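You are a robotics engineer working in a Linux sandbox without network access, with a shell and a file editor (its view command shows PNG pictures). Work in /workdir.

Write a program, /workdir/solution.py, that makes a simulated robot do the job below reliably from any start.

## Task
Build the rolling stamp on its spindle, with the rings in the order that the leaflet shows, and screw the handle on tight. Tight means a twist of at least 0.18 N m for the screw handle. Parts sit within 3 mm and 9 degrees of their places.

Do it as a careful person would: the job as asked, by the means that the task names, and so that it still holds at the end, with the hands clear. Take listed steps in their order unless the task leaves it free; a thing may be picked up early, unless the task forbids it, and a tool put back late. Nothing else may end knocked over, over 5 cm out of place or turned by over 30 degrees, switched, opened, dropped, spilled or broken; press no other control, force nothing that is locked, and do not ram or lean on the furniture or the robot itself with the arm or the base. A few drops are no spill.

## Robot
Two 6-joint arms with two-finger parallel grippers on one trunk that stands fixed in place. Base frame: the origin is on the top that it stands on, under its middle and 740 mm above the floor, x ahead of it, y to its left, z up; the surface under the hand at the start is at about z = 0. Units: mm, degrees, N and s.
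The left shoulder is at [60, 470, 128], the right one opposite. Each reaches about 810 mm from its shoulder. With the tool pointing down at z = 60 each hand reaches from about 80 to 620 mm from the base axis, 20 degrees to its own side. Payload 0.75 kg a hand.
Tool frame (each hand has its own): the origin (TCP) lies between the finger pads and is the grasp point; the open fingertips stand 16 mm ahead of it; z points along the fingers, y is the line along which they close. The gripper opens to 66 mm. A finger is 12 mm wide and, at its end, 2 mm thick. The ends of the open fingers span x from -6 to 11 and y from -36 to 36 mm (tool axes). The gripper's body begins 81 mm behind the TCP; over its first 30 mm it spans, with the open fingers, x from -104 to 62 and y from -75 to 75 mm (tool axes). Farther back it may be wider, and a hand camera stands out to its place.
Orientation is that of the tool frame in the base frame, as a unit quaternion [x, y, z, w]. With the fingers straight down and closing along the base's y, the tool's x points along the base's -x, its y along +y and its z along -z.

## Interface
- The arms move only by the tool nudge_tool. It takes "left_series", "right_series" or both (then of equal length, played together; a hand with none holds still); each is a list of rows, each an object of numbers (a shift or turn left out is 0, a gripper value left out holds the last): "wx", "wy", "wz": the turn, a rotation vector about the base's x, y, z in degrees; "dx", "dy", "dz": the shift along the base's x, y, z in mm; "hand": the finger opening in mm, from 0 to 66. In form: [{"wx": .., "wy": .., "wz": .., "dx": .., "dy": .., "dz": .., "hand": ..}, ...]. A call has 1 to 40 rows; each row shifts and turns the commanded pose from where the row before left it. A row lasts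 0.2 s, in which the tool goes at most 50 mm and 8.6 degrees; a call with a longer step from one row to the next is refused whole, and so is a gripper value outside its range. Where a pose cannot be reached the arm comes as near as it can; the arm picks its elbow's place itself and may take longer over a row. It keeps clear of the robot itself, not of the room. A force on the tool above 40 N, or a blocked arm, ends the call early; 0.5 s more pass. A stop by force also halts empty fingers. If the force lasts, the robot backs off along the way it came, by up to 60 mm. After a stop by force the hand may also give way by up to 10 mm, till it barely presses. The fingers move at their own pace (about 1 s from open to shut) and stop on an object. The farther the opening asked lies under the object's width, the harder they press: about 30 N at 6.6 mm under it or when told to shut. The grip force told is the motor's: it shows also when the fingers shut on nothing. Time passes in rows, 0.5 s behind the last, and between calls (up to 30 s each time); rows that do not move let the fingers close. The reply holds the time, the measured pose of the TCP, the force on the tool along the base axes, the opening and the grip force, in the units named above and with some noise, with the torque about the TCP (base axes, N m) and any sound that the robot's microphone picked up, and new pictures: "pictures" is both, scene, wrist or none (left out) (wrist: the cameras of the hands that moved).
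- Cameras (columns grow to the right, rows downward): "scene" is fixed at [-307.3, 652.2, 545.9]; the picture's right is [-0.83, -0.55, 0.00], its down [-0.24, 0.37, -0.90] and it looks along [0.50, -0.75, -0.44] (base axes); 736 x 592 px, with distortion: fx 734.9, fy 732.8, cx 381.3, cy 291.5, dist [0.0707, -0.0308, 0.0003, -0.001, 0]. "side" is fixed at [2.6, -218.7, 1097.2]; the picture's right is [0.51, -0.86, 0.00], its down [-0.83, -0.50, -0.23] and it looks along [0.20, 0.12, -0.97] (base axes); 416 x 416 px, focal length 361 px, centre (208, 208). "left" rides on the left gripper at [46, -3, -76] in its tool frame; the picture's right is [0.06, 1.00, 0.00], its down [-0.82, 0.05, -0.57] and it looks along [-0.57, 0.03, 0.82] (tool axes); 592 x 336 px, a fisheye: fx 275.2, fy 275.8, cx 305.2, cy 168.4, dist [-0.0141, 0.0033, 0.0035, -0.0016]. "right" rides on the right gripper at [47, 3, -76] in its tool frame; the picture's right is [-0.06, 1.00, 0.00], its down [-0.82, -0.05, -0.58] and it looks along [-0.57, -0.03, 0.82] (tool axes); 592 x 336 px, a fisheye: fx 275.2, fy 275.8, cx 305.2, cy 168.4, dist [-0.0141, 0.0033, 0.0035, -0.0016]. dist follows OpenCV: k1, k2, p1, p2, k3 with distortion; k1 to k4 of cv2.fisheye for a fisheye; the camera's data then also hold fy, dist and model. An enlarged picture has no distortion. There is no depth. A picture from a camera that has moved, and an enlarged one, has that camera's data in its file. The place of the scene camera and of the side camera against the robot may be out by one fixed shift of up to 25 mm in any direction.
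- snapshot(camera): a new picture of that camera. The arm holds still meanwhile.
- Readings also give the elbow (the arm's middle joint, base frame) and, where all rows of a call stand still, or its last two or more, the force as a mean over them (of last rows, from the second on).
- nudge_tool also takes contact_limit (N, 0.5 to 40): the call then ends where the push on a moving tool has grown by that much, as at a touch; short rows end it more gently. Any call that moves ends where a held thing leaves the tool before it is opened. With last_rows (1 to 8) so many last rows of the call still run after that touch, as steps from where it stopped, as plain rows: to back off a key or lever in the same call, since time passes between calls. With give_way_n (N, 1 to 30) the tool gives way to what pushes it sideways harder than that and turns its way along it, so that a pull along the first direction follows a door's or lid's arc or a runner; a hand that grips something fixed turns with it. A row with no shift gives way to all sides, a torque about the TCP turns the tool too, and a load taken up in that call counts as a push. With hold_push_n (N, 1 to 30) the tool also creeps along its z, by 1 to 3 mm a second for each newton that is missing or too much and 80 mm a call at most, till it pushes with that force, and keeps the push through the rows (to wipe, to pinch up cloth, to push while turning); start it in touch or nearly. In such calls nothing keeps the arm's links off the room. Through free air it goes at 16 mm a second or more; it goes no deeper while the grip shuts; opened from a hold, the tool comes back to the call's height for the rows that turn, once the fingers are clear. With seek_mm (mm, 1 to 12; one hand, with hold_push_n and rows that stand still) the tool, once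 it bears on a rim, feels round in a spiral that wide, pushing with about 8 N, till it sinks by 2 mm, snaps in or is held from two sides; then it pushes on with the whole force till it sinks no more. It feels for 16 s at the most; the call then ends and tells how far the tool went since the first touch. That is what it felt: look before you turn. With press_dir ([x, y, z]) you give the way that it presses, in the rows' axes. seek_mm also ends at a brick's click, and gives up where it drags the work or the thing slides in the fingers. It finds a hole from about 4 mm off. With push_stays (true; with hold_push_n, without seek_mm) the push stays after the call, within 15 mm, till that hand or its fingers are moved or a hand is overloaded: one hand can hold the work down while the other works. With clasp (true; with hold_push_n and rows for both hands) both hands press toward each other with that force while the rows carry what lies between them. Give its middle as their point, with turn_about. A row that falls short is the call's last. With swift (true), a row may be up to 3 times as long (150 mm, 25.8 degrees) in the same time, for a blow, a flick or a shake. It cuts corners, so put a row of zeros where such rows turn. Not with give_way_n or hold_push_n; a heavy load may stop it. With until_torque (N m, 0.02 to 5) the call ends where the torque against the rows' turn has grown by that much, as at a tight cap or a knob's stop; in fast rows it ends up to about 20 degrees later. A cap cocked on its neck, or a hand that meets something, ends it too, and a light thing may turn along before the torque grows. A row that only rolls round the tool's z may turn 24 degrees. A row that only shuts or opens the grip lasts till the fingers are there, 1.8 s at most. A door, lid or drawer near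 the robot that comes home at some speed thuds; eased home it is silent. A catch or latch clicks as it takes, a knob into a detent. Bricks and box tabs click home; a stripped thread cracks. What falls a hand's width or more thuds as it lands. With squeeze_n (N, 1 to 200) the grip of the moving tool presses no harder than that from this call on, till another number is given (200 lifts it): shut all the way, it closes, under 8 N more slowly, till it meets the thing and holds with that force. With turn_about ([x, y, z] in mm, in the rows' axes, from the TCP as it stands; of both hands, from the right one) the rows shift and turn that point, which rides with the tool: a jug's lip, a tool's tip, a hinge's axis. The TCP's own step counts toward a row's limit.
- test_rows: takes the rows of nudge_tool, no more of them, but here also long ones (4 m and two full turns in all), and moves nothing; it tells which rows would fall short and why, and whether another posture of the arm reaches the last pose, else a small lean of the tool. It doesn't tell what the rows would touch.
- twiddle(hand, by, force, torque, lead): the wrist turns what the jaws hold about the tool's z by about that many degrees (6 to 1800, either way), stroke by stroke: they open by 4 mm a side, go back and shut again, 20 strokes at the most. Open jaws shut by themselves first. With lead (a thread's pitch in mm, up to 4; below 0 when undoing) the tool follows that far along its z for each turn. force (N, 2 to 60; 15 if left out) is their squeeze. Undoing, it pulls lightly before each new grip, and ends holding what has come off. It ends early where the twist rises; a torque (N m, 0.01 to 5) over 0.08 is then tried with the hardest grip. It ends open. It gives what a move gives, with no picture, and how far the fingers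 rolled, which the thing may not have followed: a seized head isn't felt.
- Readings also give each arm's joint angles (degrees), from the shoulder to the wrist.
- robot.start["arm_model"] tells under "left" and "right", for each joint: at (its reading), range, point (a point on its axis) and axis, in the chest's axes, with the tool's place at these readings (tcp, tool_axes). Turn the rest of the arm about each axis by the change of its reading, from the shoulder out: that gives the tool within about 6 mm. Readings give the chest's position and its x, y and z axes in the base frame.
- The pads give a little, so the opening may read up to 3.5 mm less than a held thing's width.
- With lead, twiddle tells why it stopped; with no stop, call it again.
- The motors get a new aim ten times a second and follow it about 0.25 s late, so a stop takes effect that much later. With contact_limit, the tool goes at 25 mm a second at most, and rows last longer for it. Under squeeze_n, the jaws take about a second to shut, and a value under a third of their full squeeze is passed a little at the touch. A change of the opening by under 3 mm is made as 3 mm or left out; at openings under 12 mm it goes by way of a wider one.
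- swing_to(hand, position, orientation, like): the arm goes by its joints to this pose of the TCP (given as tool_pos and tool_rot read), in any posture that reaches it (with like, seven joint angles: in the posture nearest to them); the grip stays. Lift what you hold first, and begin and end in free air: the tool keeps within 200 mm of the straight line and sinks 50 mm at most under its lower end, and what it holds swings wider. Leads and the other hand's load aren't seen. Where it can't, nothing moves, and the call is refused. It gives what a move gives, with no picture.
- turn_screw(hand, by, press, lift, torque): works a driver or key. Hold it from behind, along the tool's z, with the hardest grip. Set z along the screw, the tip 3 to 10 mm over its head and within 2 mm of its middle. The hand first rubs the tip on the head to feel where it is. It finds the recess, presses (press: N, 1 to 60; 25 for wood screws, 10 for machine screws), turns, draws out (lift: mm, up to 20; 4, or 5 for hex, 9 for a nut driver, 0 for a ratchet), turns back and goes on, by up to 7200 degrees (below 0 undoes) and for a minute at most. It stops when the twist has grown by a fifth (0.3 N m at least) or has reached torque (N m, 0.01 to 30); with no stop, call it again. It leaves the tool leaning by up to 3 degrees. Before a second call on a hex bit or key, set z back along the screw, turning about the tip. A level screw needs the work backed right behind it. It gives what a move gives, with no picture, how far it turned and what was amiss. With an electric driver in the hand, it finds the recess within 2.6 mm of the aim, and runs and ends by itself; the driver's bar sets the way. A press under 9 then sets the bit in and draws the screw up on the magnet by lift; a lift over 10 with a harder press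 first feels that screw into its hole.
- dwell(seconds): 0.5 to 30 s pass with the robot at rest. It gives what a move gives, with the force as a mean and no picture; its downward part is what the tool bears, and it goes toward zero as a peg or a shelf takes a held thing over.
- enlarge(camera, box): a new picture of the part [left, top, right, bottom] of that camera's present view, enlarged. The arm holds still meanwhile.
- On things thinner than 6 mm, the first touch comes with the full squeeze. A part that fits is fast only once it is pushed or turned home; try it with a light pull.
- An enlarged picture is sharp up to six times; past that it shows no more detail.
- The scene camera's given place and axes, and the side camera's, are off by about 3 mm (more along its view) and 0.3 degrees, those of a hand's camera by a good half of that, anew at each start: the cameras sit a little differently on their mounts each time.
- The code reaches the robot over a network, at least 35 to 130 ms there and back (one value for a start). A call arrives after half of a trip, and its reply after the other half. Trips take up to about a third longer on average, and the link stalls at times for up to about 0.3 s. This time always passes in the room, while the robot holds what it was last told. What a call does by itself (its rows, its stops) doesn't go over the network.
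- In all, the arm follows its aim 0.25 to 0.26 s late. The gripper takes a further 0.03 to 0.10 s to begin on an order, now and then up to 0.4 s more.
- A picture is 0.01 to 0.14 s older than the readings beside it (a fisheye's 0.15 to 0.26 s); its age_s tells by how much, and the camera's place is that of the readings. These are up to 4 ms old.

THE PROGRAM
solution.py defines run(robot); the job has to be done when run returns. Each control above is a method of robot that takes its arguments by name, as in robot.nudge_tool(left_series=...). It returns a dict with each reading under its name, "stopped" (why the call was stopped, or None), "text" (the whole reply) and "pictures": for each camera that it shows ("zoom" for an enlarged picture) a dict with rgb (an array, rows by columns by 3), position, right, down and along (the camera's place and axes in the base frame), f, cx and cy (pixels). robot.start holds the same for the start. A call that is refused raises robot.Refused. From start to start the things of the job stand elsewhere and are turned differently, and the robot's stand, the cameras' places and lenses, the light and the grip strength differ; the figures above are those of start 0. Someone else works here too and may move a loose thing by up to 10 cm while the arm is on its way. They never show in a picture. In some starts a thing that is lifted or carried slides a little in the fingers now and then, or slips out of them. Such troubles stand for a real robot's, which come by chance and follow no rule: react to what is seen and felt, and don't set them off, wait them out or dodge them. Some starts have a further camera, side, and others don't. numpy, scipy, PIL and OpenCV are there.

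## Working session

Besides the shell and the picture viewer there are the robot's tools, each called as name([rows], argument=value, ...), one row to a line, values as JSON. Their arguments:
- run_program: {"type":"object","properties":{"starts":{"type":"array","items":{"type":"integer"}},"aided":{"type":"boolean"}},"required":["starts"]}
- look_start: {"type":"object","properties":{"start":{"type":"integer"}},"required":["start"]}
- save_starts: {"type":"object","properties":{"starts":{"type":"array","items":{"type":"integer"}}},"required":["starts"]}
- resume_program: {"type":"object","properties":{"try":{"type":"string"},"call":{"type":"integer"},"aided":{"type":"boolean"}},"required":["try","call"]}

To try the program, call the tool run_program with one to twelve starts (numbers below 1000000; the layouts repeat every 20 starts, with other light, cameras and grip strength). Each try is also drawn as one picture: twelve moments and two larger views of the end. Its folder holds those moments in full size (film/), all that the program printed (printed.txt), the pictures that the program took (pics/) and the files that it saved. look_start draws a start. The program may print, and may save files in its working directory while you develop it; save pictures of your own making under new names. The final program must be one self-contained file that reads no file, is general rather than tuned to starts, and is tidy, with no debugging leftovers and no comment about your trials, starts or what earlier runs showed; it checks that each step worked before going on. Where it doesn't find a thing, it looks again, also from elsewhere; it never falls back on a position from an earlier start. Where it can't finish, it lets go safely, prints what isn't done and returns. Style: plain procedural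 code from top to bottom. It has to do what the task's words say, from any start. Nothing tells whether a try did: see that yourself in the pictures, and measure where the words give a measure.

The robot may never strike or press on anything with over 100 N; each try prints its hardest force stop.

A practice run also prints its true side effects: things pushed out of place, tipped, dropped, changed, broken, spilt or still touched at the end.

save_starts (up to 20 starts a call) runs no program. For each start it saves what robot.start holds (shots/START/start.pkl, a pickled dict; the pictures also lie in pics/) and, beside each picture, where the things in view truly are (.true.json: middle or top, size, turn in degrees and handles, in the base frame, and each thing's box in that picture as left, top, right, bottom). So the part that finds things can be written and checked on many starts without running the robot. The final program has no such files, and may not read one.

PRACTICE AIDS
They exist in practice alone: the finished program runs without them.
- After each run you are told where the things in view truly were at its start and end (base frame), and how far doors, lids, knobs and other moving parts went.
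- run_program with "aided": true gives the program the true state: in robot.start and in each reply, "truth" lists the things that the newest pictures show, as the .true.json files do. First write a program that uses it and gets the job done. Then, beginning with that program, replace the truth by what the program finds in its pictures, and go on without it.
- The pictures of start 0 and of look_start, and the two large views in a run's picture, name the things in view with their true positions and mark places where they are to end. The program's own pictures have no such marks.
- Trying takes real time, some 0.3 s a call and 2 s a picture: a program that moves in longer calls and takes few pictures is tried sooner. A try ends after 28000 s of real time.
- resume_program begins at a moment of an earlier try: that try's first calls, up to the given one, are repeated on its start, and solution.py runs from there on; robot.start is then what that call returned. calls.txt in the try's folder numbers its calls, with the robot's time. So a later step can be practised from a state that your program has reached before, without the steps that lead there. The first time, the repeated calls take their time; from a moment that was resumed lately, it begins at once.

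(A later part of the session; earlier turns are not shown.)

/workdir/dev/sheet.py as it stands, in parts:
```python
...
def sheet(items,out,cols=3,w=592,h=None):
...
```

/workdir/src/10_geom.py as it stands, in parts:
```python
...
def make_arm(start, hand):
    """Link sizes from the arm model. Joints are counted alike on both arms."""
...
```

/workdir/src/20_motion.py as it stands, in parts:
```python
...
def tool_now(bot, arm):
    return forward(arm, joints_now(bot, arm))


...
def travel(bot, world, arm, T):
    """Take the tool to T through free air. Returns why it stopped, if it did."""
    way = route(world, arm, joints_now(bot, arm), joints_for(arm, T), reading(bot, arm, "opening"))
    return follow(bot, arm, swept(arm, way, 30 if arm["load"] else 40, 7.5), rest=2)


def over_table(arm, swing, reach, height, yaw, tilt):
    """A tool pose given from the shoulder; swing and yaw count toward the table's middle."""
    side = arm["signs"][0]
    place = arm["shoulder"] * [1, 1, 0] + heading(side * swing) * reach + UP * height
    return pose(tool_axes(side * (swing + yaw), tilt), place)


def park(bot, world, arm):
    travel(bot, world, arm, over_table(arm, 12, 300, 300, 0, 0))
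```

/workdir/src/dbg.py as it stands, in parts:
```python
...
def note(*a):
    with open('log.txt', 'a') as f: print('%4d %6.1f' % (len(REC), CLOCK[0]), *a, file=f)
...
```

```bash
cd /workdir; cat src/20_motion.py src/dbg.py; cat dev/lib1.py
```

```text
# ---------------------------------------------------------------- clearance

def hand_spheres(arm, opening):
    """Spheres (x, y, z, radius) in the tool frame round the fingers, the gripper and its load."""
    finger = [(2.5, 1.5, 9, 6), (2, 5, -4, 8), (0, 11, -20, 13), (0, 18, -42, 19), (0, 20, -65, 20)]
    spheres = [(x, side * (opening / 2 + y), z, r) for side in (-1, 1) for x, y, z, r in finger]
    spheres += [(0, y, -103, 26) for y in (-54, -27, 0, 27, 54)]
    spheres += [(48, 0, -82, 16), (-87, 0, -116, 31), (-45, 0, -130, 20), (0, 0, -150, 35), (0, 0, -200, 38)]
    return np.array(spheres + list(arm["load"] or []), float)


def posts(world, ignore=()):
    """Everything that stands on the table, as upright cylinders (x, y, radius, top)."""
    found = [(0, 0, 52, 52), (0, 0, 40, 115)]
    found += [(60, y, r, top) for y in (-470, 470) for r, top in ((104, 22), (78, 85), (55, 150))]
    if "spindle" in world:
        x, y = world["spindle"]
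        found += [(x, y, FOOT_RADIUS, 14), (x, y, STAND_RADIUS, STAND_TOP)]
        if "spindle" not in ignore:
            found += [(x, y, 26, world["top"]), (x, y, 9, STUD_TOP)]
    for part in world["loose"]:
        if not any(part is other for other in ignore):
            found += [(x, y, r, z + rise) for x, y, z, r, rise in bulk(part)]
    return np.array(found, float)


def bulk(part):
    """Upright cylinders (x, y, z, radius, half height) round a loose part."""
    T, shape = part["pose"], part["shape"]
    if shape is HANDLE:
        return [(*carry(T, [0, 0, z]), r, r) for z, r in ((-30, 22), (-8, 16), (8, 16), (22, 16))]
    lean = np.hypot(T[0, 2], T[1, 2])
    return [(*T[:3, 3], shape["radius"] + 1.5, shape["height"] / 2 + shape["radius"] * lean)]


def on_board(world, points):
    """How far inside the board's rim these points lie (below 0: outside)."""
    local = (np.asarray(points)[..., :2] - world["spindle"]) @ turn([0, 0, world["yaw"]])[:2, :2]
    return np.minimum(local - BOARD_FROM_SPINDLE[0], BOARD_FROM_SPINDLE[1] - local).min(-1)


def clearance(world, arm, q, opening=66.0, ignore=()):
    """The smallest gap between the arm and the room, for each set of joint angles."""
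    elbow, wrist, T = links(arm, np.atleast_2d(q))
    spheres = hand_spheres(arm, opening)
    P = np.einsum("nij,sj->nsi", T[:, :3, :3], spheres[:, :3]) + T[:, None, :3, 3]
    P = np.concatenate([P, elbow[:, None] + (wrist - elbow)[:, None] * np.linspace(0, 0.85, 7)[:, None]], 1)
    radius = np.r_[spheres[:, 3], [32] * 7]
    things = posts(world, ignore)
    out = norm(P[:, :, None, :2] - things[:, :2]) - things[:, 2]
    over = P[:, :, None, 2] - things[:, 3]
    gap = np.where((out > 0) & (over > 0), np.hypot(out, over), np.maximum(out, over)).min(-1)
    pole = unit([-210, 0, 650])
    from_foot = P - [0, 0, 110]
    gap = np.minimum(gap, norm(from_foot - np.maximum(from_foot @ pole, 0)[..., None] * pole) - 24)
    floor = P[..., 2].copy()
    if "spindle" in world:
        floor -= BOARD_TOP * (on_board(world, P) > -radius)
        ahead = (P[..., :2] - world["spindle"]) @ heading(world["yaw"])[:2] - BOARD_FROM_SPINDLE[1, 0]
        gap = np.minimum(gap, (12 - ahead + 0.5 * P[..., 2]) * 0.89)
    if "floor" in ignore:
        floor[:, np.flatnonzero(spheres[:, 2] > -30)] = 1e3
    return (np.minimum(gap, floor) - radius).min(-1)


# ---------------------------------------------------------------- moving

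def call(bot, control, **arguments):
    bot["reply"] = getattr(bot["robot"], control)(**arguments)
    return bot["reply"]


def reading(bot, arm, name):
    return bot["reply"][f"{arm['hand']}_{name}"]


def joints_now(bot, arm):
    """The true joint angles, as far as the calibration knows them."""
    T = pose(Rotation.from_quat(reading(bot, arm, "tool_rot")).as_matrix(), reading(bot, arm, "tool_pos"))
    return joints_for(arm, T) + arm["offset"]


def tool_now(bot, arm):
    return forward(arm, joints_now(bot, arm))


def send(bot, arm, aims, rest=0, **options):
    """Shift the arm's aim along these tool poses, from the first one. Returns why it stopped."""
    rows, A = [], aims[0]
    for aim in aims[1:]:
        for B in straight(A, aim, 48, 8.3):
            step = np.r_[B[:3, 3] - A[:3, 3], turn_of(B[:3, :3] @ A[:3, :3].T)]
            rows.append(dict(zip(("dx", "dy", "dz", "wx", "wy", "wz"), step.tolist())))
            A = B
    rows += [{"dx": 0.0}] * rest
    for first in range(0, len(rows), 40):
        stopped = call(bot, "nudge_tool", **{arm["hand"] + "_series": rows[first:first + 40]}, **options)["stopped"]
        if stopped:
            note("STOP", stopped)  #DBG
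            arm["slack"] = np.zeros(6)
            return stopped
    return None


def follow(bot, arm, path, rest=1, **options):
    """Go through these joint angles, aiming ahead of each joint by its dead band."""
    q = joints_now(bot, arm)
    aims = [q + PLAY * arm["slack"]]
    for goal in path:
        arm["slack"] = np.clip(arm["slack"] + 2.5 * (goal - q) / PLAY, -1, 1)
        aims.append(goal + PLAY * arm["slack"])
        q = goal
    return send(bot, arm, forward(arm, np.array(aims) - arm["offset"]), rest, **options)


def slide(bot, arm, T, step=20.0, **options):
    """Move the tool straight to T."""
    return follow(bot, arm, joints_for(arm, np.array(straight(tool_now(bot, arm), T, step, 5))), **options)


def settle(bot, arm, T, level=0.8, height=1.2, tries=10):
    """Work the tool onto T against the joints' friction. Returns whether it got there."""
    goal = joints_for(arm, T)
    for attempt in range(tries + 1):
        q = joints_now(bot, arm)
        now = forward(arm, q)
        miss = now[:3, 3] - T[:3, 3]
        if norm(miss[:2]) < level and abs(miss[2]) < height and norm(turn_of(now[:3, :3] @ T[:3, :3].T)) < 1:
            note("   settled", attempt, miss)  #DBG
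            return True
        if attempt == tries:
            note("   unsettled", miss)  #DBG
            return False
        error = goal - q
        take_up = np.minimum(np.abs(np.sign(error) - arm["slack"]), 0.7) * PLAY
        step = 0.6 * error + np.sign(error) * np.minimum(take_up, 4 * np.maximum(np.abs(error) - 0.05, 0))
        if send(bot, arm, forward(arm, np.array([q, q + step]) - arm["offset"])):
            return False
        moved = joints_now(bot, arm) - q
        arm["slack"] = np.where(np.abs(moved) > 0.12, np.sign(moved),
                                np.clip(arm["slack"] + (step - moved) / PLAY, -1, 1))


def fingers(bot, arm, opening, **options):
    """Open or shut the fingers. Returns the opening that they came to."""
    call(bot, "nudge_tool", **{arm["hand"] + "_series": [{"hand": float(opening)}]}, **options)
    return reading(bot, arm, "opening")


def swept(arm, corners, step, angle):
    """Joint angles along straight lines through the corners, eased at both ends."""
    fine = np.concatenate([np.linspace(a, b, 30, endpoint=False) for a, b in zip(corners, corners[1:])] + [corners[-1:]])
    T = forward(arm, fine)
    turns = norm(turn_of(T[1:, :3, :3] @ np.swapaxes(T[:-1, :3, :3], 1, 2)))
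    cost = np.r_[0, np.cumsum(np.max([norm(np.diff(T[:, :3, 3], axis=0)) / step, turns / angle,
                                      np.abs(np.diff(fine, axis=0)).max(1) / (2 * angle)], axis=0) + 1e-9)]
    count = int(np.ceil(cost[-1])) + 2
    pace = np.cumsum(np.minimum(np.minimum(np.arange(count) + 1, count - np.arange(count)), 2.5))
    return np.stack([np.interp(pace / pace[-1] * cost[-1], cost, joint) for joint in fine.T], -1)


def route(world, arm, start, goal, opening):
    """The shortest of a few ways from start to goal that keeps clear of the room."""
    def raised(q):
        """Postures above q, also drawn in toward the shoulder or pushed out from it."""
        T = forward(arm, q)
        moves = [UP * up + heading(q[0]) * out for up in (50, 110, 180, 250) for out in (0, -70, 60, -150, 130)]
        poses = np.array([shifted(T, move) for move in moves if T[2, 3] + move[2] < 380])
        return [p for p in (joints_for(arm, poses) if len(poses) else []) if joint_room(arm, p) > 0]

    def is_clear(a, b):
        key = (a.tobytes(), b.tobytes())
        if key not in checked:
            path = np.linspace(a, b, int(np.abs(b - a).max() / 1.5) + 3)
            places = forward(arm, path)[:, :3, 3]
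            needed = np.min([np.full(len(path), 28.0)] + [gap - 2 + 0.12 * norm(places - p) for p, gap in ends], axis=0)
            checked[key] = (np.all(clearance(world, arm, path, opening) > needed)
                            and joint_room(arm, path).min() > min(joint_room(arm, [start, goal]).min(), 0) - 3)
        return checked[key]

    checked = {}
    ends = [(forward(arm, q)[:3, 3], clearance(world, arm, q, opening)[0]) for q in (start, goal)]
    first, last = raised(start), raised(goal)
    ways = [[]] + [[q] for q in first + last] + [[a, b] for a in first for b in last]
    ways = [np.array([start, *way, goal]) for way in ways]
    for way in sorted(ways, key=lambda w: norm(np.diff(w, axis=0) * [1, 1, 1, 0.4, 0.4, 0.2]).sum() + 8 * len(w)):
        if all(is_clear(a, b) for a, b in zip(way, way[1:])):
            return way
    raise Failed("no clear way for the %s arm" % arm["hand"])


def travel(bot, world, arm, T):
    """Take the tool to T through free air. Returns why it stopped, if it did."""
    way = route(world, arm, joints_now(bot, arm), joints_for(arm, T), reading(bot, arm, "opening"))
    return follow(bot, arm, swept(arm, way, 30 if arm["load"] else 40, 7.5), rest=2)


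def over_table(arm, swing, reach, height, yaw, tilt):
    """A tool pose given from the shoulder; swing and yaw count toward the table's middle."""
    side = arm["signs"][0]
    place = arm["shoulder"] * [1, 1, 0] + heading(side * swing) * reach + UP * height
    return pose(tool_axes(side * (swing + yaw), tilt), place)


def park(bot, world, arm):
    travel(bot, world, arm, over_table(arm, 12, 300, 300, 0, 0))


import pickle, time, traceback, os
np.set_printoptions(precision=2, suppress=True, linewidth=220)
REC = []
CLOCK = [0]
def note(*a):
    with open('log.txt', 'a') as f: print('%4d %6.1f' % (len(REC), CLOCK[0]), *a, file=f)
class Proxy:
    def __init__(self, robot):
        self.robot = robot; self.start = robot.start; self.Refused = robot.Refused; self.truth = None
    def __getattr__(self, name):
        def f(**kw):
            r = getattr(self.robot, name)(**kw)
            CLOCK[0] = r.get('clock', CLOCK[0])
            rr = {k: v for k, v in r.items() if k != 'pictures'}
            rr['pictures'] = {c: {k: v for k, v in p.items() if k != 'rgb'} for c, p in (r.get('pictures') or {}).items()}
            REC.append((name, kw, rr))
            if r.get('truth'): self.truth = r['truth']
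            extra = [l for l in r['text'].split('\n') if 'sound' in l or 'heard' in l]
            if extra: note('SOUND', extra)
            return r
        return f
KEEP = {}
def keep(key, value): KEEP.setdefault(key, []).append((len(REC), value))
_run = run
def run(robot):
    p = Proxy(robot)
    try: _run(p)
    except Exception: note(traceback.format_exc()); raise
    finally:
        st = {k: v for k, v in robot.start.items() if k != 'pictures'}
        pickle.dump(dict(start=st, rec=REC, keep=KEEP), open('rec.pkl', 'wb'))
import numpy as np, cv2, pickle, os, time
from scipy.spatial.transform import Rotation as Rot
from scipy.optimize import least_squares
JOINTS=[0,1,3,4,5,6]
def unit(v):
    v=np.asarray(v,float); return v/np.linalg.norm(v,axis=-1,keepdims=True)
def rotv(v): return Rot.from_rotvec(np.asarray(v,float),degrees=True).as_matrix()
def vrot(R): return Rot.from_matrix(R).as_rotvec(degrees=True)
def frame(R,p):
    T=np.eye(4); T[:3,:3]=R; T[:3,3]=p; return T
def inv(T): return frame(T[:3,:3].T,-T[:3,:3].T@T[:3,3])
def app(T,P): return np.asarray(P,float)@T[:3,:3].T+T[:3,3]
def arm_of(start,h):
    m=start['arm_model'][h]; c=np.array(start['chest position'],float)
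    c=np.array([0,0,c[2]])
    u,_,vt=np.linalg.svd(np.array(m['tool_axes'],float).T)
    return dict(at=np.array(m['at'])[JOINTS],rng=np.array(m['range'])[JOINTS],pt=np.array(m['point'])[JOINTS]+c,ax=unit(np.array(m['axis'])[JOINTS]),T=frame(u@vt,np.array(m['tcp'])+c))
def fk(a,q,jac=False):
    T=np.eye(4); P=[];A=[]
    Rs=Rot.from_rotvec(a['ax']*(np.asarray(q)-a['at'])[:,None],degrees=True).as_matrix()
    for j in range(6):
        P.append(app(T,a['pt'][j])); A.append(T[:3,:3]@a['ax'][j])
        T=T@frame(Rs[j],a['pt'][j]-Rs[j]@a['pt'][j])
    T=T@a['T']
    if not jac: return T
    P=np.array(P);A=np.array(A)
    return T,np.vstack([np.cross(A,T[:3,3]-P).T*np.pi/180,A.T])
def ik(a,T,q0,n=60):
    q=np.array(q0,float)
    W=np.array([1,1,1,4,4,4.])
    for i in range(n):
        F,J=fk(a,q,True)
        e=np.r_[T[:3,3]-F[:3,3],vrot(T[:3,:3]@F[:3,:3].T)]*W
        if np.abs(e).max()<0.005: break
        J=J*W[:,None]
        d=np.linalg.solve(J.T@J+0.02*np.eye(6),J.T@e)
        q=np.clip(q+d*min(1,15/np.abs(d).max()),a['rng'][:,0],a['rng'][:,1])
    return q,np.abs(e).max()
def tool(r,h): return frame(Rot.from_quat(r[h+'_tool_rot']).as_matrix(),r[h+'_tool_pos'])
def joints(r,h): return np.array(r[h+'_joint angles'])[JOINTS]
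def aim(yaw,tilt):
    return rotv([0,0,yaw])@rotv([0,-tilt,0])@np.diag([-1.,1,-1])
def cam_frame(p):
    u,_,vt=np.linalg.svd(np.c_[p['right'],p['down'],p['along']]); return frame(u@vt,p['position'])
def project(p,X):
    X=np.asarray(X,float); f=np.array([p['f'],p.get('fy',p['f'])]); c=np.array([p['cx'],p['cy']])
    if p.get('model')=='fisheye':
        r=np.maximum(np.hypot(X[...,0],X[...,1]),1e-9); t=np.arctan2(r,X[...,2]); k=p['dist']; t2=t*t
        return X[...,:2]*(t*(1+t2*(k[0]+t2*(k[1]+t2*(k[2]+t2*k[3]))))/r)[...,None]*f+c
    x=X[...,:2]/np.maximum(X[...,2:],1e-6)
    if p.get('model')=='radial':
        k=p['dist']; r2=(x*x).sum(-1); a,b=x[...,0],x[...,1]
        x=x*(1+r2*(k[0]+r2*(k[1]+r2*k[4])))[...,None]+np.stack([2*k[2]*a*b+k[3]*(r2+2*a*a),k[2]*(r2+2*b*b)+2*k[3]*a*b],-1)
    return x*f+c
def rays(p,uv):
    uv=np.asarray(uv,float); x=(uv-[p['cx'],p['cy']])/[p['f'],p.get('fy',p['f'])]
    if p.get('model')=='fisheye':
        d=np.maximum(np.hypot(x[...,0],x[...,1]),1e-9); t=d.copy(); k=p['dist']
        for i in range(6):
            t2=t*t; t=d/(1+t2*(k[0]+t2*(k[1]+t2*(k[2]+t2*k[3]))))
        return np.concatenate([x*(np.sin(t)/d)[...,None],np.cos(t)[...,None]],-1)
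    X=np.concatenate([x,np.ones(x.shape[:-1]+(1,))],-1)
    if p.get('model')=='radial':
        for i in range(8): X[...,:2]+=(uv-project(p,X))/[p['f'],p['fy']]
    return unit(X)
def row(A,B):
    d=B[:3,3]-A[:3,3]; w=vrot(B[:3,:3]@A[:3,:3].T)
    return dict(dx=float(d[0]),dy=float(d[1]),dz=float(d[2]),wx=float(w[0]),wy=float(w[1]),wz=float(w[2]))

S={}
PLAY=np.array([0.25,0.65,0.5,0.3,0.35,0.2])
def log(*a):
    with open('log.txt','a') as f: print(*a,file=f)
def init(robot):
    np.set_printoptions(precision=2,suppress=True,linewidth=200)
    S['robot']=robot; S['r']=robot.start; S['log']=[]
    for h in ('left','right'):
        S[h]=arm_of(robot.start,h); S[h]['off']=np.zeros(6); S[h]['side']=np.zeros(6)
def now_q(h):
    r=S['r']; return ik(S[h],tool(r,h),joints(r,h),3)[0]+S[h]['off']
def now(h): return fk(S[h],now_q(h))
def follow(h,qs,hand=None,rest=0,**kw):
    a=S[h]; q=now_q(h); side=a['side'].copy(); A=fk(a,q-a['off']+PLAY*side); rows=[]
    for qn in qs:
        side=np.where(np.abs(qn-q)>0.04,np.sign(qn-q),side); q=np.where(np.abs(qn-q)>0.04,qn,q)
        B=fk(a,q-a['off']+PLAY*side)
        for C in line(A,B,48,8.4):
            rows.append(row(A,C)); A=C
    rows+=[{'dx':0.0} for k in range(rest)]
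    if hand is not None: rows[0]['hand']=hand
    a['side']=side
    for i in range(0,len(rows),40):
        S['r']=S['robot'].nudge_tool(**{h+'_series':rows[i:i+40]},**kw)
        if S['r']['stopped']: log('STOP',S['r']['stopped']); break
    return S['r']
def line(A,B,mm=35,deg=7):
    d=B[:3,3]-A[:3,3]; w=vrot(B[:3,:3]@A[:3,:3].T)
    n=int(max(1,np.ceil(np.linalg.norm(d)/mm),np.ceil(np.linalg.norm(w)/deg)))
    return [frame(rotv(w*k/n)@A[:3,:3],A[:3,3]+d*k/n) for k in range(1,n+1)]
def go(h,T,mm=35,deg=7,**kw):
    q=now_q(h); qs=[]
    for B in line(now(h),T,mm,deg):
        q,e=ik(S[h],B,q); qs.append(q)
    if e>0.5: log('unreachable',e,q)
    return follow(h,qs,**kw)
def miss(h,T):
    N=now(h); return N[:3,3]-T[:3,3],vrot(N[:3,:3]@T[:3,:3].T)
def settle(h,T,tol=0.6,n=5):
    for k in range(n):
        d,w=miss(h,T); log('   settle',d,w)
        if np.linalg.norm(d)<tol and np.linalg.norm(w)<0.6: return
        go(h,T,rest=1)
    log('   settle end',*miss(h,T))
def grip(h,mm,**kw):
    S['r']=S['robot'].nudge_tool(**{h+'_series':[{'hand':mm}]},**kw); return S['r']
def snap(tag,cam): 
    r=S['robot'].snapshot(camera=cam); keep(tag,{**S['r'],**r}); return r
def zoom(tag,cam,box): 
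    r=S['robot'].enlarge(camera=cam,box=box); keep(tag,{**S['r'],**r}); return r
def keep(tag,r=None):
    r=r or S['r']; S['log'].append((tag,{k:v for k,v in r.items() if k!='text'})); return r
def save():
    pickle.dump(dict(start=S['robot'].start,log=S['log']),open('log.pkl','wb'))
def up(T,d): return frame(T[:3,:3],T[:3,3]+np.array(d if np.ndim(d) else [0,0,d]))
def state(tag,h):
    r=S['r']; log(tag,r['clock'],now(h)[:3,3],'F',r[h+'_wrist_force'],'M',r[h+'_wrist_torque'],'open',r[h+'_opening'],r[h+'_grip_force'],r['stopped'],[l for l in r['text'].split('\n') if not l.startswith(('left','right','chest','clock','head'))])
```

View /workdir/start0/pics/000_scene.png

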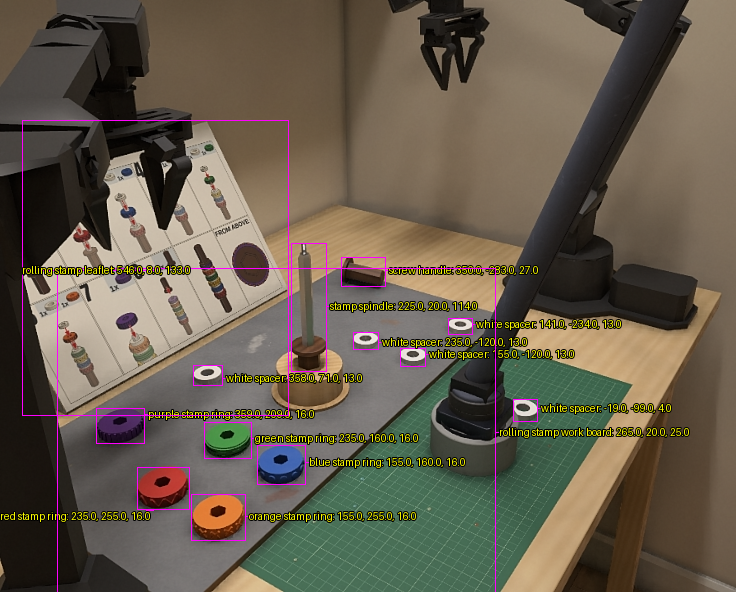

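```bash
cd /workdir; head -c 5000 layouts.txt; echo; cat dev/sheet.py; cat dev/an2.py | head -80; ls runs; cat shots/0/pics/*left*.true.json | head -60
```

```text
--- 0 ['scene', 'right', 'left', 'side'] [288.7, 205.9, 286.8] [300.2, -469.9, 326.4] [0.0, 0.1, 127.9] [-307.3  652.2  545.9] [60.0, 470.0, 0.0]
    blue stamp ring [155.0, 160.0, 16.0] [50.0, 51.0, 14.0] -73.0 0 [9.0, 23.0]
    green stamp ring [235.0, 160.0, 16.0] [50.0, 51.0, 14.0] -39.0 0 [9.0, 23.0]
    orange stamp ring [155.0, 255.0, 16.0] [50.0, 51.0, 14.0] -22.0 0 [9.0, 23.0]
    purple stamp ring [359.0, 209.0, 16.0] [50.0, 51.0, 14.0] -67.0 0 [9.0, 23.0]
    red stamp ring [235.0, 255.0, 16.0] [50.0, 51.0, 14.0] -90.0 0 [9.0, 23.0]
    rolling stamp leaflet [546.0, 8.0, 133.0] [420.0, 193.0, 265.0] -90.0 0 [0.0, 265.0]
    rolling stamp work board [265.0, 20.0, 25.0] [660.0, 320.0, 49.0] -90.0 0 [0.0, 49.0]
    screw handle [350.0, -283.0, 27.0] [44.0, 41.0, 66.0] -75.0 95 [3.0, 51.0]
    stamp spindle [225.0, 20.0, 114.0] [44.0, 44.0, 202.0] -90.0 0 [13.0, 215.0]
    white spacer [-19.0, -99.0, 4.0] [36.0, 34.0, 8.0] 100.0 0 [0.0, 8.0]
    white spacer [141.0, -234.0, 13.0] [36.0, 34.0, 8.0] -42.0 0 [9.0, 17.0]
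    white spacer [155.0, -120.0, 13.0] [36.0, 34.0, 8.0] 90.0 0 [9.0, 17.0]
    white spacer [235.0, -120.0, 13.0] [36.0, 34.0, 8.0] 90.0 0 [9.0, 17.0]
    white spacer [358.0, 71.0, 13.0] [36.0, 34.0, 8.0] -32.0 0 [9.0, 17.0]
    yellow stamp ring [345.0, 339.0, 16.0] [50.0, 51.0, 14.0] -9.0 0 [9.0, 23.0]
--- 1 ['scene', 'right', 'left', 'side'] [283.7, 63.5, 284.1] [286.0, -209.2, 286.4] [-0.1, 0.0, 128.2] [-87.1  -3.1 624.7] [60.0, 470.0, 0.0]
    blue stamp ring [155.0, 110.0, 16.0] [50.0, 51.0, 14.0] -73.0 0 [9.0, 23.0]
    green stamp ring [235.0, 110.0, 16.0] [50.0, 51.0, 14.0] -39.0 0 [9.0, 23.0]
    orange stamp ring [153.0, 261.0, 16.0] [50.0, 51.0, 14.0] -105.0 0 [9.0, 23.0]
    purple stamp ring [379.0, -127.0, 16.0] [50.0, 51.0, 14.0] 122.0 0 [9.0, 23.0]
    red stamp ring [235.0, 205.0, 16.0] [50.0, 51.0, 14.0] -90.0 0 [9.0, 23.0]
    rolling stamp leaflet [540.0, -30.0, 133.0] [420.0, 193.0, 265.0] -90.0 0 [0.0, 265.0]
    rolling stamp work board [265.0, -30.0, 25.0] [660.0, 320.0, 49.0] -90.0 0 [0.0, 49.0]
    screw handle [252.0, -370.0, 23.0] [44.0, 41.0, 66.0] -57.0 104 [-6.0, 51.0]
    stamp spindle [225.0, -30.0, 114.0] [44.0, 44.0, 202.0] -90.0 0 [13.0, 215.0]
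    white spacer [48.0, -143.0, 4.0] [36.0, 34.0, 8.0] -133.0 0 [0.0, 8.0]
    white spacer [141.0, -266.0, 13.0] [36.0, 34.0, 8.0] 67.0 0 [9.0, 17.0]
    white spacer [155.0, -170.0, 13.0] [36.0, 34.0, 8.0] 90.0 0 [9.0, 17.0]
    white spacer [235.0, -265.0, 13.0] [36.0, 34.0, 8.0] 90.0 0 [9.0, 17.0]
    white spacer [389.0, -206.0, 13.0] [36.0, 34.0, 8.0] 45.0 0 [9.0, 17.0]
    yellow stamp ring [357.0, 259.0, 16.0] [50.0, 51.0, 14.0] 19.0 0 [9.0, 23.0]
--- 2 ['scene', 'right', 'left', 'side'] [305.1, 181.1, 316.4] [278.9, -80.5, 284.9] [-0.2, 0.1, 127.9] [-285.5  636.3  556.2] [60.0, 470.0, 0.0]
    blue stamp ring [155.0, 160.0, 16.0] [50.0, 51.0, 14.0] -73.0 0 [9.0, 23.0]
    green stamp ring [235.0, 160.0, 16.0] [50.0, 51.0, 14.0] -39.0 0 [9.0, 23.0]
    orange stamp ring [155.0, 255.0, 16.0] [50.0, 51.0, 14.0] -22.0 0 [9.0, 23.0]
    purple stamp ring [358.0, 149.0, 16.0] [50.0, 51.0, 14.0] -125.0 0 [9.0, 23.0]
    red stamp ring [235.0, 255.0, 16.0] [50.0, 51.0, 14.0] -90.0 0 [9.0, 23.0]
    rolling stamp leaflet [540.0, 20.0, 133.0] [420.0, 193.0, 265.0] -90.0 0 [0.0, 265.0]
    rolling stamp work board [265.0, 20.0, 25.0] [660.0, 320.0, 49.0] -90.0 0 [0.0, 49.0]
    screw handle [377.0, -257.0, 27.0] [44.0, 41.0, 66.0] 35.0 95 [3.0, 51.0]
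    stamp spindle [225.0, 20.0, 114.0] [44.0, 44.0, 202.0] -90.0 0 [13.0, 215.0]
    white spacer [-44.0, -166.0, 4.0] [36.0, 34.0, 8.0] -103.0 0 [0.0, 8.0]
    white spacer [155.0, -120.0, 13.0] [36.0, 34.0, 8.0] 90.0 0 [9.0, 17.0]
    white spacer [235.0, -120.0, 13.0] [36.0, 34.0, 8.0] 90.0 0 [9.0, 17.0]
    white spacer [257.0, -246.0, 13.0] [36.0, 34.0, 8.0] -93.0 0 [9.0, 17.0]
    white spacer [391.0, -19.0, 13.0] [36.0, 34.0, 8.0] 168.0 0 [9.0, 17.0]
    yellow stamp ring [356.0, 296.0, 16.0] [50.0, 51.0, 14.0] 140.0 0 [9.0, 23.0]
--- 3 ['scene', 'right', 'left', 'side'] [302.4, 183.8, 286.5] [285.7, -51.5, 285.1] [0.0, -0.0, 128.1] [319.  818.9 486.6] [60.0, 470.0, 0.0]
    blue stamp ring [155.0, 160.0, 16.0] [50.0, 51.0, 14.0] -73.0 0 [9.0, 23.0]
    green stamp ring [235.0, 160.0, 16.0] [50.0, 51.0, 14.0] -39.0 0 [9.0, 23.0]
    orange stamp ring [142.0, 314.0, 16.0] [50.0, 51.0, 14.0] 115.0 0 [9.0, 23.0]
    purple stamp ring [342.0, 163.0, 16.0] [50.0, 51.0, 14.0] -91.0 0 [9.0, 23.0]
    red stamp ring [235.0, 255.0, 16.0] [50.0, 51.0, 14.0] -90.0 0 [9.0, 23.0]
    rolling stamp leaflet [547.0, 3.0, 133.0] [420.0, 193.0, 265.0] -91.0 0 [0.0, 265.0]
    rolling stamp work board [265.0, 20.0, 25.0] [660.0, 320.0, 49.0] -90.0 0 [0.0, 49.0]
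    screw handle [367.0, -245.0, 27.0] [44.0, 41.0, 66.0] -3.0 95 [3.0, 51.0]
    stamp spindle [225.0, 20.0, 114.0] [44.0, 44.0, 202.0] -90.0 0 [13.0, 215.0]
    white spacer [98.0, -227.0, 10.0] [36.0, 34.0, 8.0] 28.0
import sys,pickle,glob,cv2,numpy as np
def sheet(items,out,cols=3,w=592,h=None):
    ims=[]
    for tag,im in items:
        im=np.ascontiguousarray(im); H=h or int(w*0.72)
        s=min(w/im.shape[1],H/im.shape[0]); im=cv2.resize(im,None,fx=s,fy=s,interpolation=cv2.INTER_AREA if s<1 else cv2.INTER_CUBIC)
        c=np.zeros((H,w,3),np.uint8); c[:im.shape[0],:im.shape[1]]=im[:H,:w]
        cv2.putText(c,str(tag),(4,16),0,0.55,(0,0,0),3); cv2.putText(c,str(tag),(4,16),0,0.55,(0,255,255),1); ims.append(c)
    while len(ims)%cols: ims.append(np.zeros_like(ims[0]))
    cv2.imwrite(out,np.vstack([np.hstack(ims[k:k+cols]) for k in range(0,len(ims),cols)]),[cv2.IMWRITE_JPEG_QUALITY,90])
if __name__=='__main__':
    L=pickle.load(open(sys.argv[1]+'/log.pkl','rb'))['log']
    if len(sys.argv)<3: print([(i,t) for i,(t,r) in enumerate(L)]); sys.exit()
    idx=eval(sys.argv[2])
    sheet([(f'{i} {L[i][0]}',list(L[i][1]['pictures'].values())[0]['rgb'][...,::-1]) for i in idx],'v/a.jpg',*[int(x) for x in sys.argv[3:]])
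import sys; sys.path.insert(0,'/workdir/dev')
from lib0 import *
np.set_printoptions(precision=2,suppress=True,linewidth=200)
HUE=dict(red=0,orange=25,yellow=48,green=125,blue=222,purple=272)
def holes(p):
    rgb=p['rgb']; hsv=cv2.cvtColor(cv2.GaussianBlur(rgb,(0,0),0.7).astype(np.float32)/255,cv2.COLOR_RGB2HSV)
    out={}
    for n,h in HUE.items():
        m=((np.abs((hsv[...,0]-h+180)%360-180)<(12 if n in('red','orange','yellow') else 22))&(hsv[...,1]>(0.58 if n in('orange','yellow') else 0.4))&(hsv[...,2]>0.2)).astype(np.uint8)
        k,lab,st,cen=cv2.connectedComponentsWithStats(m)
        if k<2: continue
        i=1+np.argmax(st[1:,4])
        if st[i,4]<300: continue
        col=np.median(rgb[(lab==i)&(hsv[...,2]>=np.median(hsv[...,2][lab==i]))],0)
        x,y,w,hh=st[i,:4]; 
        if x<2 or y<2 or y+hh>334: continue
        sub=cv2.resize(rgb[y:y+hh,x:x+w].astype(np.float32),None,fx=6,fy=6,interpolation=cv2.INTER_CUBIC)
        d=np.linalg.norm(sub-col,axis=-1)/np.linalg.norm(col)
        k,lab2,st2,cen2=cv2.connectedComponentsWithStats((d>0.33).astype(np.uint8))
        best=None
        for j in range(1,k):
            a,b,c,e,ar=st2[j]
            if a>0 and b>0 and a+c<w*6 and b+e<hh*6 and ar>0.04*st[i,4]*36 and (best is None or ar>st2[best,4]): best=j
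        if best: out[n]=(cen2[best]+0.5)/6-0.5+[x,y]
    return out
res={}
for run in (0,20):
    L=pickle.load(open(f'runs/005_start{run}/log.pkl','rb'))
    tr={t['name'].split()[0]:np.array(t['centre'])+[0,0,7] for t in L['start']['truth'] if 'ring' in t['name']}
    print('run',run); res[run]=[]
    for tag,r in L['log']:
        p=r['pictures']['left']; H=holes(p); C=cam_frame(p)
        if len(H)<4: continue
        X=np.array([tr[n] for n in H]); uv=np.array(list(H.values()))
        T=tool(r,'left')
        def pose(x): return frame(rotv(x[3:])@C[:3,:3],T[:3,3]+x[:3]+rotv(x[3:])@(C[:3,3]-T[:3,3]))
        f=lambda x:(project(p,app(inv(pose(x)),X))-uv).ravel()
        s=least_squares(f,np.zeros(6),loss='soft_l1',f_scale=0.5)
        res[run].append((tag,r,X,uv))
        if run==0 or tag=='view' and len(res[run])%3==0: print(tag,len(H),joints(r,'left'),'dp',s.x[:3].round(1),'dw',s.x[3:].round(1),'tool',(T[:3,:3].T@s.x[3:]).round(1),'rms %.2f'%np.sqrt(np.mean(s.fun**2)))
pickle.dump(res,open('dev/an2.pkl','wb'))
002_start1
003_start0
004_start0
004_start20
004_start40
005_start0
005_start20
006_start0
007_start0
008_start0
009_start0
{"time_s": 0.0, "things": [{"name": "red stamp ring", "centre": [235.0, 255.0, 16.0], "size": [50.0, 51.0, 14.0], "yaw": -90.0, "tilt": 0, "foot_top_z": [9.0, 23.0], "box": [327, -28, 374, 15]}, {"name": "white spacer", "centre": [155.0, -120.0, 13.0], "size": [36.0, 34.0, 8.0], "yaw": 90.0, "tilt": 0, "foot_top_z": [9.0, 17.0], "box": [63, -59, 103, -15]}, {"name": "blue stamp ring", "centre": [155.0, 160.0, 16.0], "size": [50.0, 51.0, 14.0], "yaw": -73.0, "tilt": 0, "foot_top_z": [9.0, 23.0], "box": [247, -93, 296, -52]}, {"name": "white spacer", "centre": [141.0, -234.0, 13.0], "size": [36.0, 34.0, 8.0], "yaw": -42.0, "tilt": 0, "foot_top_z":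 [9.0, 17.0], "box": [31, -41, 54, -9]}, {"name": "yellow stamp ring", "centre": [345.0, 339.0, 16.0], "size": [50.0, 51.0, 14.0], "yaw": -9.0, "tilt": 0, "foot_top_z": [9.0, 23.0], "box": [381, 64, 420, 103]}, {"name": "white spacer", "centre": [235.0, -120.0, 13.0], "size": [36.0, 34.0, 8.0], "yaw": 90.0, "tilt": 0, "foot_top_z": [9.0, 17.0], "box": [70, 1, 100, 31]}, {"name": "green stamp ring", "centre": [235.0, 160.0, 16.0], "size": [50.0, 51.0, 14.0], "yaw": -39.0, "tilt": 0, "foot_top_z": [9.0, 23.0], "box": [245, -34, 291, 10]}, {"name": "white spacer", "centre": [-19.0, -99.0, 4.0], "size": [36.0, 34.0, 8.0], "yaw": 100.0, "tilt": 0, "foot_top_z": [0.0, 8.0]}, {"name": "orange stamp ring", "centre": [155.0, 255.0, 16.0], "size": [50.0, 51.0, 14.0], "yaw": -22.0, "tilt": 0, "foot_top_z": [9.0, 23.0], "box": [331, -89, 383, -45]}, {"name": "white spacer", "centre": [358.0, 71.0, 13.0], "size": [36.0, 34.0, 8.0], "yaw": -32.0, "tilt": 0, "foot_top_z": [9.0, 17.0], "box": [189, 66, 217, 95]}, {"name": "purple stamp ring", "centre": [359.0, 209.0, 16.0], "size": [50.0, 51.0, 14.0], "yaw": -67.0, "tilt": 0, "foot_top_z": [9.0, 23.0], "box": [285, 64, 325, 103]}, {"name": "screw handle", "centre": [350.0, -283.0, 27.0], "size": [44.0, 41.0, 66.0], "yaw": -75.0, "tilt": 95, "foot_top_z": [3.0, 51.0], "box": [20, 68, 57, 120]}, {"name": "stamp spindle", "centre": [225.0, 20.0, 114.0], "size": [44.0, 44.0, 202.0], "yaw": -90.0, "tilt": 0, "foot_top_z": [13.0, 215.0], "box": [28, -48, 172, 51]}, {"name": "rolling stamp work board", "centre": [265.0, 20.0, 25.0], "size": [660.0, 320.0, 49.0], "yaw": -90.0, "tilt": 0, "foot_top_z": [0.0, 49.0], "box": [-4, -111, 479, 148]}, {"name": "rolling stamp leaflet", "centre": [546.0, 8.0, 133.0], "size": [420.0, 193.0, 265.0], "yaw":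 -90.0, "tilt": 0, "foot_top_z": [0.0, 265.0], "box": [72, 124, 307, 352]}]}
```

```bash
cd /workdir; cat > build.sh <<'EOF'
#!/bin/bash
# dev build: all library parts, then the given main file(s), then the debug wrapper
cd /workdir
cat src/[0-8]*.py "$@" src/dbg.py > solution.py
python3 -m py_compile solution.py && wc -l solution.py
EOF
chmod +x build.sh
cat > dev/s1.py <<'EOF'
VIEWS=[(12,300,300,0,0),(20,360,290,45,-12),(45,290,270,-40,-15),(65,300,300,35,-10),(95,300,270,-10,-12),(85,370,280,-55,5),(62,420,300,0,0),(50,400,270,65,15),(35,420,270,-55,-5),(55,440,270,-5,28)]
def run(robot):
    bot={"robot":robot,"reply":robot.start}
    arms=[make_arm(robot.start,h) for h in HANDS]
    world={"loose":[]}
    for arm in arms: park(bot,world,arm)
    for arm in arms:
        for v in VIEWS:
            T=over_table(arm,*v)
            st=travel(bot,world,arm,T)
            r=robot.snapshot(camera=arm['hand'])
            note(arm['hand'],v,st,tool_now(bot,arm)[:3,3]-T[:3,3],list(r.keys()) if v==VIEWS[0] else '')
        park(bot,world,arm)
EOF
./build.sh dev/s1.py; python3 - <<'EOF'
import pickle
s=pickle.load(open('/workdir/shots/0/start.pkl','rb'))
p=s['pictures']['left']; print({k:v for k,v in p.items() if k!='rgb'}); print(s['left_tool_pos'],s['left_tool_rot'],s['left_joint angles'])
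EOF
```

```text
432 solution.py
{'position': array([243.2, 202.6, 362.8]), 'right': array([-0.0584,  0.9983,  0.0083]), 'down': array([0.8201, 0.0432, 0.5704]), 'along': array([ 0.5692,  0.0402, -0.8213]), 'f': 275.2, 'cx': 305.2, 'cy': 168.4, 'fy': 275.8, 'dist': array([-0.0141,  0.0033,  0.0035, -0.0016]), 'model': 'fisheye', 'age_s': 0.183}
[288.7, 205.9, 286.8] [0.0, 1.0, 0.004, -0.003] [49.1, -0.5, 0.0, 79.3, 0.0, 101.7, 49.0]
```

run_program(starts=[0], aided=true)

```text
start 0: the program ran to its end; ended at 77 s after 44 calls; force stops 0; side effects: none; picture: runs/010_start0/film.png
truly, at the start (base frame, mm): red stamp ring middle [235.0, 255.0, 16.0], turned -90.0 degrees; white spacer middle [155.0, -120.0, 13.0], turned 90.0 degrees; blue stamp ring middle [155.0, 160.0, 16.0], turned -73.0 degrees; white spacer middle [141.0, -234.0, 13.0], turned -42.0 degrees; yellow stamp ring middle [345.0, 339.0, 16.0], turned -9.0 degrees; white spacer middle [235.0, -120.0, 13.0], turned 90.0 degrees; green stamp ring middle [235.0, 160.0, 16.0], turned -39.0 degrees; white spacer middle [-19.0, -99.0, 4.0], turned 100.0 degrees; orange stamp ring middle [155.0, 255.0, 16.0], turned -22.0 degrees; white spacer middle [358.0, 71.0, 13.0], turned -32.0 degrees; purple stamp ring middle [359.0, 209.0, 16.0], turned -67.0 degrees; screw handle middle [350.0, -283.0, 27.0], turned -75.0 degrees; stamp spindle middle [225.0, 20.0, 114.0], turned -90.0 degrees; rolling stamp work board middle [265.0, 20.0, 25.0], turned -90.0 degrees; rolling stamp leaflet middle [546.0, 8.0, 133.0], turned -90.0 degrees
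truly, at the end (base frame, mm): red stamp ring middle [235.0, 255.0, 16.0], turned -90.0 degrees; white spacer middle [155.0, -120.0, 13.0], turned 90.0 degrees; blue stamp ring middle [155.0, 160.0, 16.0], turned -73.0 degrees; white spacer middle [141.0, -234.0, 13.0], turned -42.0 degrees; yellow stamp ring middle [345.0, 339.0, 16.0], turned -9.0 degrees; white spacer middle [235.0, -120.0, 13.0], turned 90.0 degrees; green stamp ring middle [235.0, 160.0, 16.0], turned -39.0 degrees; white spacer middle [-19.0, -99.0, 4.0], turned 100.0 degrees; orange stamp ring middle [155.0, 255.0, 16.0], turned -22.0 degrees; white spacer middle [358.0, 71.0, 13.0], turned -32.0 degrees; purple stamp ring middle [359.0, 209.0, 16.0], turned -67.0 degrees; screw handle middle [350.0, -283.0, 27.0], turned -75.0 degrees
```

```bash
cd /workdir; cat runs/010_start0/log.txt | cut -c1-600; ls runs/010_start0/pics | head -50; cat > dev/sh.py <<'EOF'
import sys,glob,cv2,os
sys.path.insert(0,'/workdir/dev')
from sheet import sheet
d=sys.argv[1]; fs=sorted(glob.glob(d+'/pics/*.png')); fs=[f for f in fs if not os.path.basename(f).startswith('000')]
sel=eval(sys.argv[2]) if len(sys.argv)>2 else range(len(fs))
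a=[int(x) for x in sys.argv[3:]]
sheet([(os.path.basename(fs[i])[:-4]+' #%d'%i,cv2.imread(fs[i])) for i in sel if i<len(fs)],'v/a.jpg',*a)
EOF
python3 dev/sh.py runs/010_start0 "range(20)" 4 480 273
```

```text
   4    6.4 left (12, 300, 300, 0, 0) None [ 1.56 -1.23  4.1 ] ['stopped', 'text', 'taken', 'truth', 'pictures']
   6    9.6 left (20, 360, 290, 45, -12) None [-1.89  0.23  0.2 ] 
   8   12.9 left (45, 290, 270, -40, -15) None [ 2.14 -1.44 -3.8 ] 
  10   17.1 left (65, 300, 300, 35, -10) None [-2.19  2.99  7.  ] 
  12   19.5 left (95, 300, 270, -10, -12) None [-0.25 -2.34 -2.2 ] 
  14   22.7 left (85, 370, 280, -55, 5) None [ 1.15  1.39 -1.5 ] 
  16   25.3 left (62, 420, 300, 0, 0) None [-0.38 -1.76 -1.5 ] 
  18   28.4 left (50, 400, 270, 65, 15) None [ 0.98 -1.48 -4.  ] 
  20   33.9 left (35, 420, 270, -55, -5) None [-0.24  2.4   4.  ] 
  22   37.7 left (55, 440, 270, -5, 28) None [ 0.03 -2.27 -5.8 ] 
  25   42.5 right (12, 300, 300, 0, 0) None [-1.14 -2.87 -1.3 ] ['stopped', 'text', 'taken', 'truth', 'pictures']
  27   45.7 right (20, 360, 290, 45, -12) None [-0.79 -0.23 -0.7 ] 
  29   49.1 right (45, 290, 270, -40, -15) None [-0.16  1.84 -1.7 ] 
  31   53.3 right (65, 300, 300, 35, -10) None [ 0.21 -2.59  5.  ] 
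  33   55.9 right (95, 300, 270, -10, -12) None [-1.05  1.14 -4.9 ] 
  35   59.1 right (85, 370, 280, -55, 5) None [0.35 0.71 1.5 ] 
  37   61.7 right (62, 420, 300, 0, 0) None [ 0.72 -0.34 -2.6 ] 
  39   64.9 right (50, 400, 270, 65, 15) None [ 1.58  1.18 -3.9 ] 
  41   70.3 right (35, 420, 270, -55, -5) None [-2.04 -2.8   4.6 ] 
  43   74.1 right (55, 440, 270, -5, 28) None [ 1.73  2.87 -5.8 ] 
000_left.json
000_left.png
000_right.json
000_right.png
000_scene.json
000_scene.png
000_side.json
000_side.png
005_left.json
005_left.png
007_left.json
007_left.png
010_left.json
010_left.png
012_left.json
012_left.png
015_left.json
015_left.png
017_left.json
017_left.png
020_left.json
020_left.png
022_left.json
022_left.png
025_left.json
025_left.png
027_left.json
027_left.png
031_right.json
031_right.png
033_right.json
033_right.png
036_right.json
036_right.png
038_right.json
038_right.png
041_right.json
041_right.png
043_right.json
043_right.png
046_right.json
046_right.png
048_right.json
048_right.png
051_right.json
051_right.png
053_right.json
053_right.png
```

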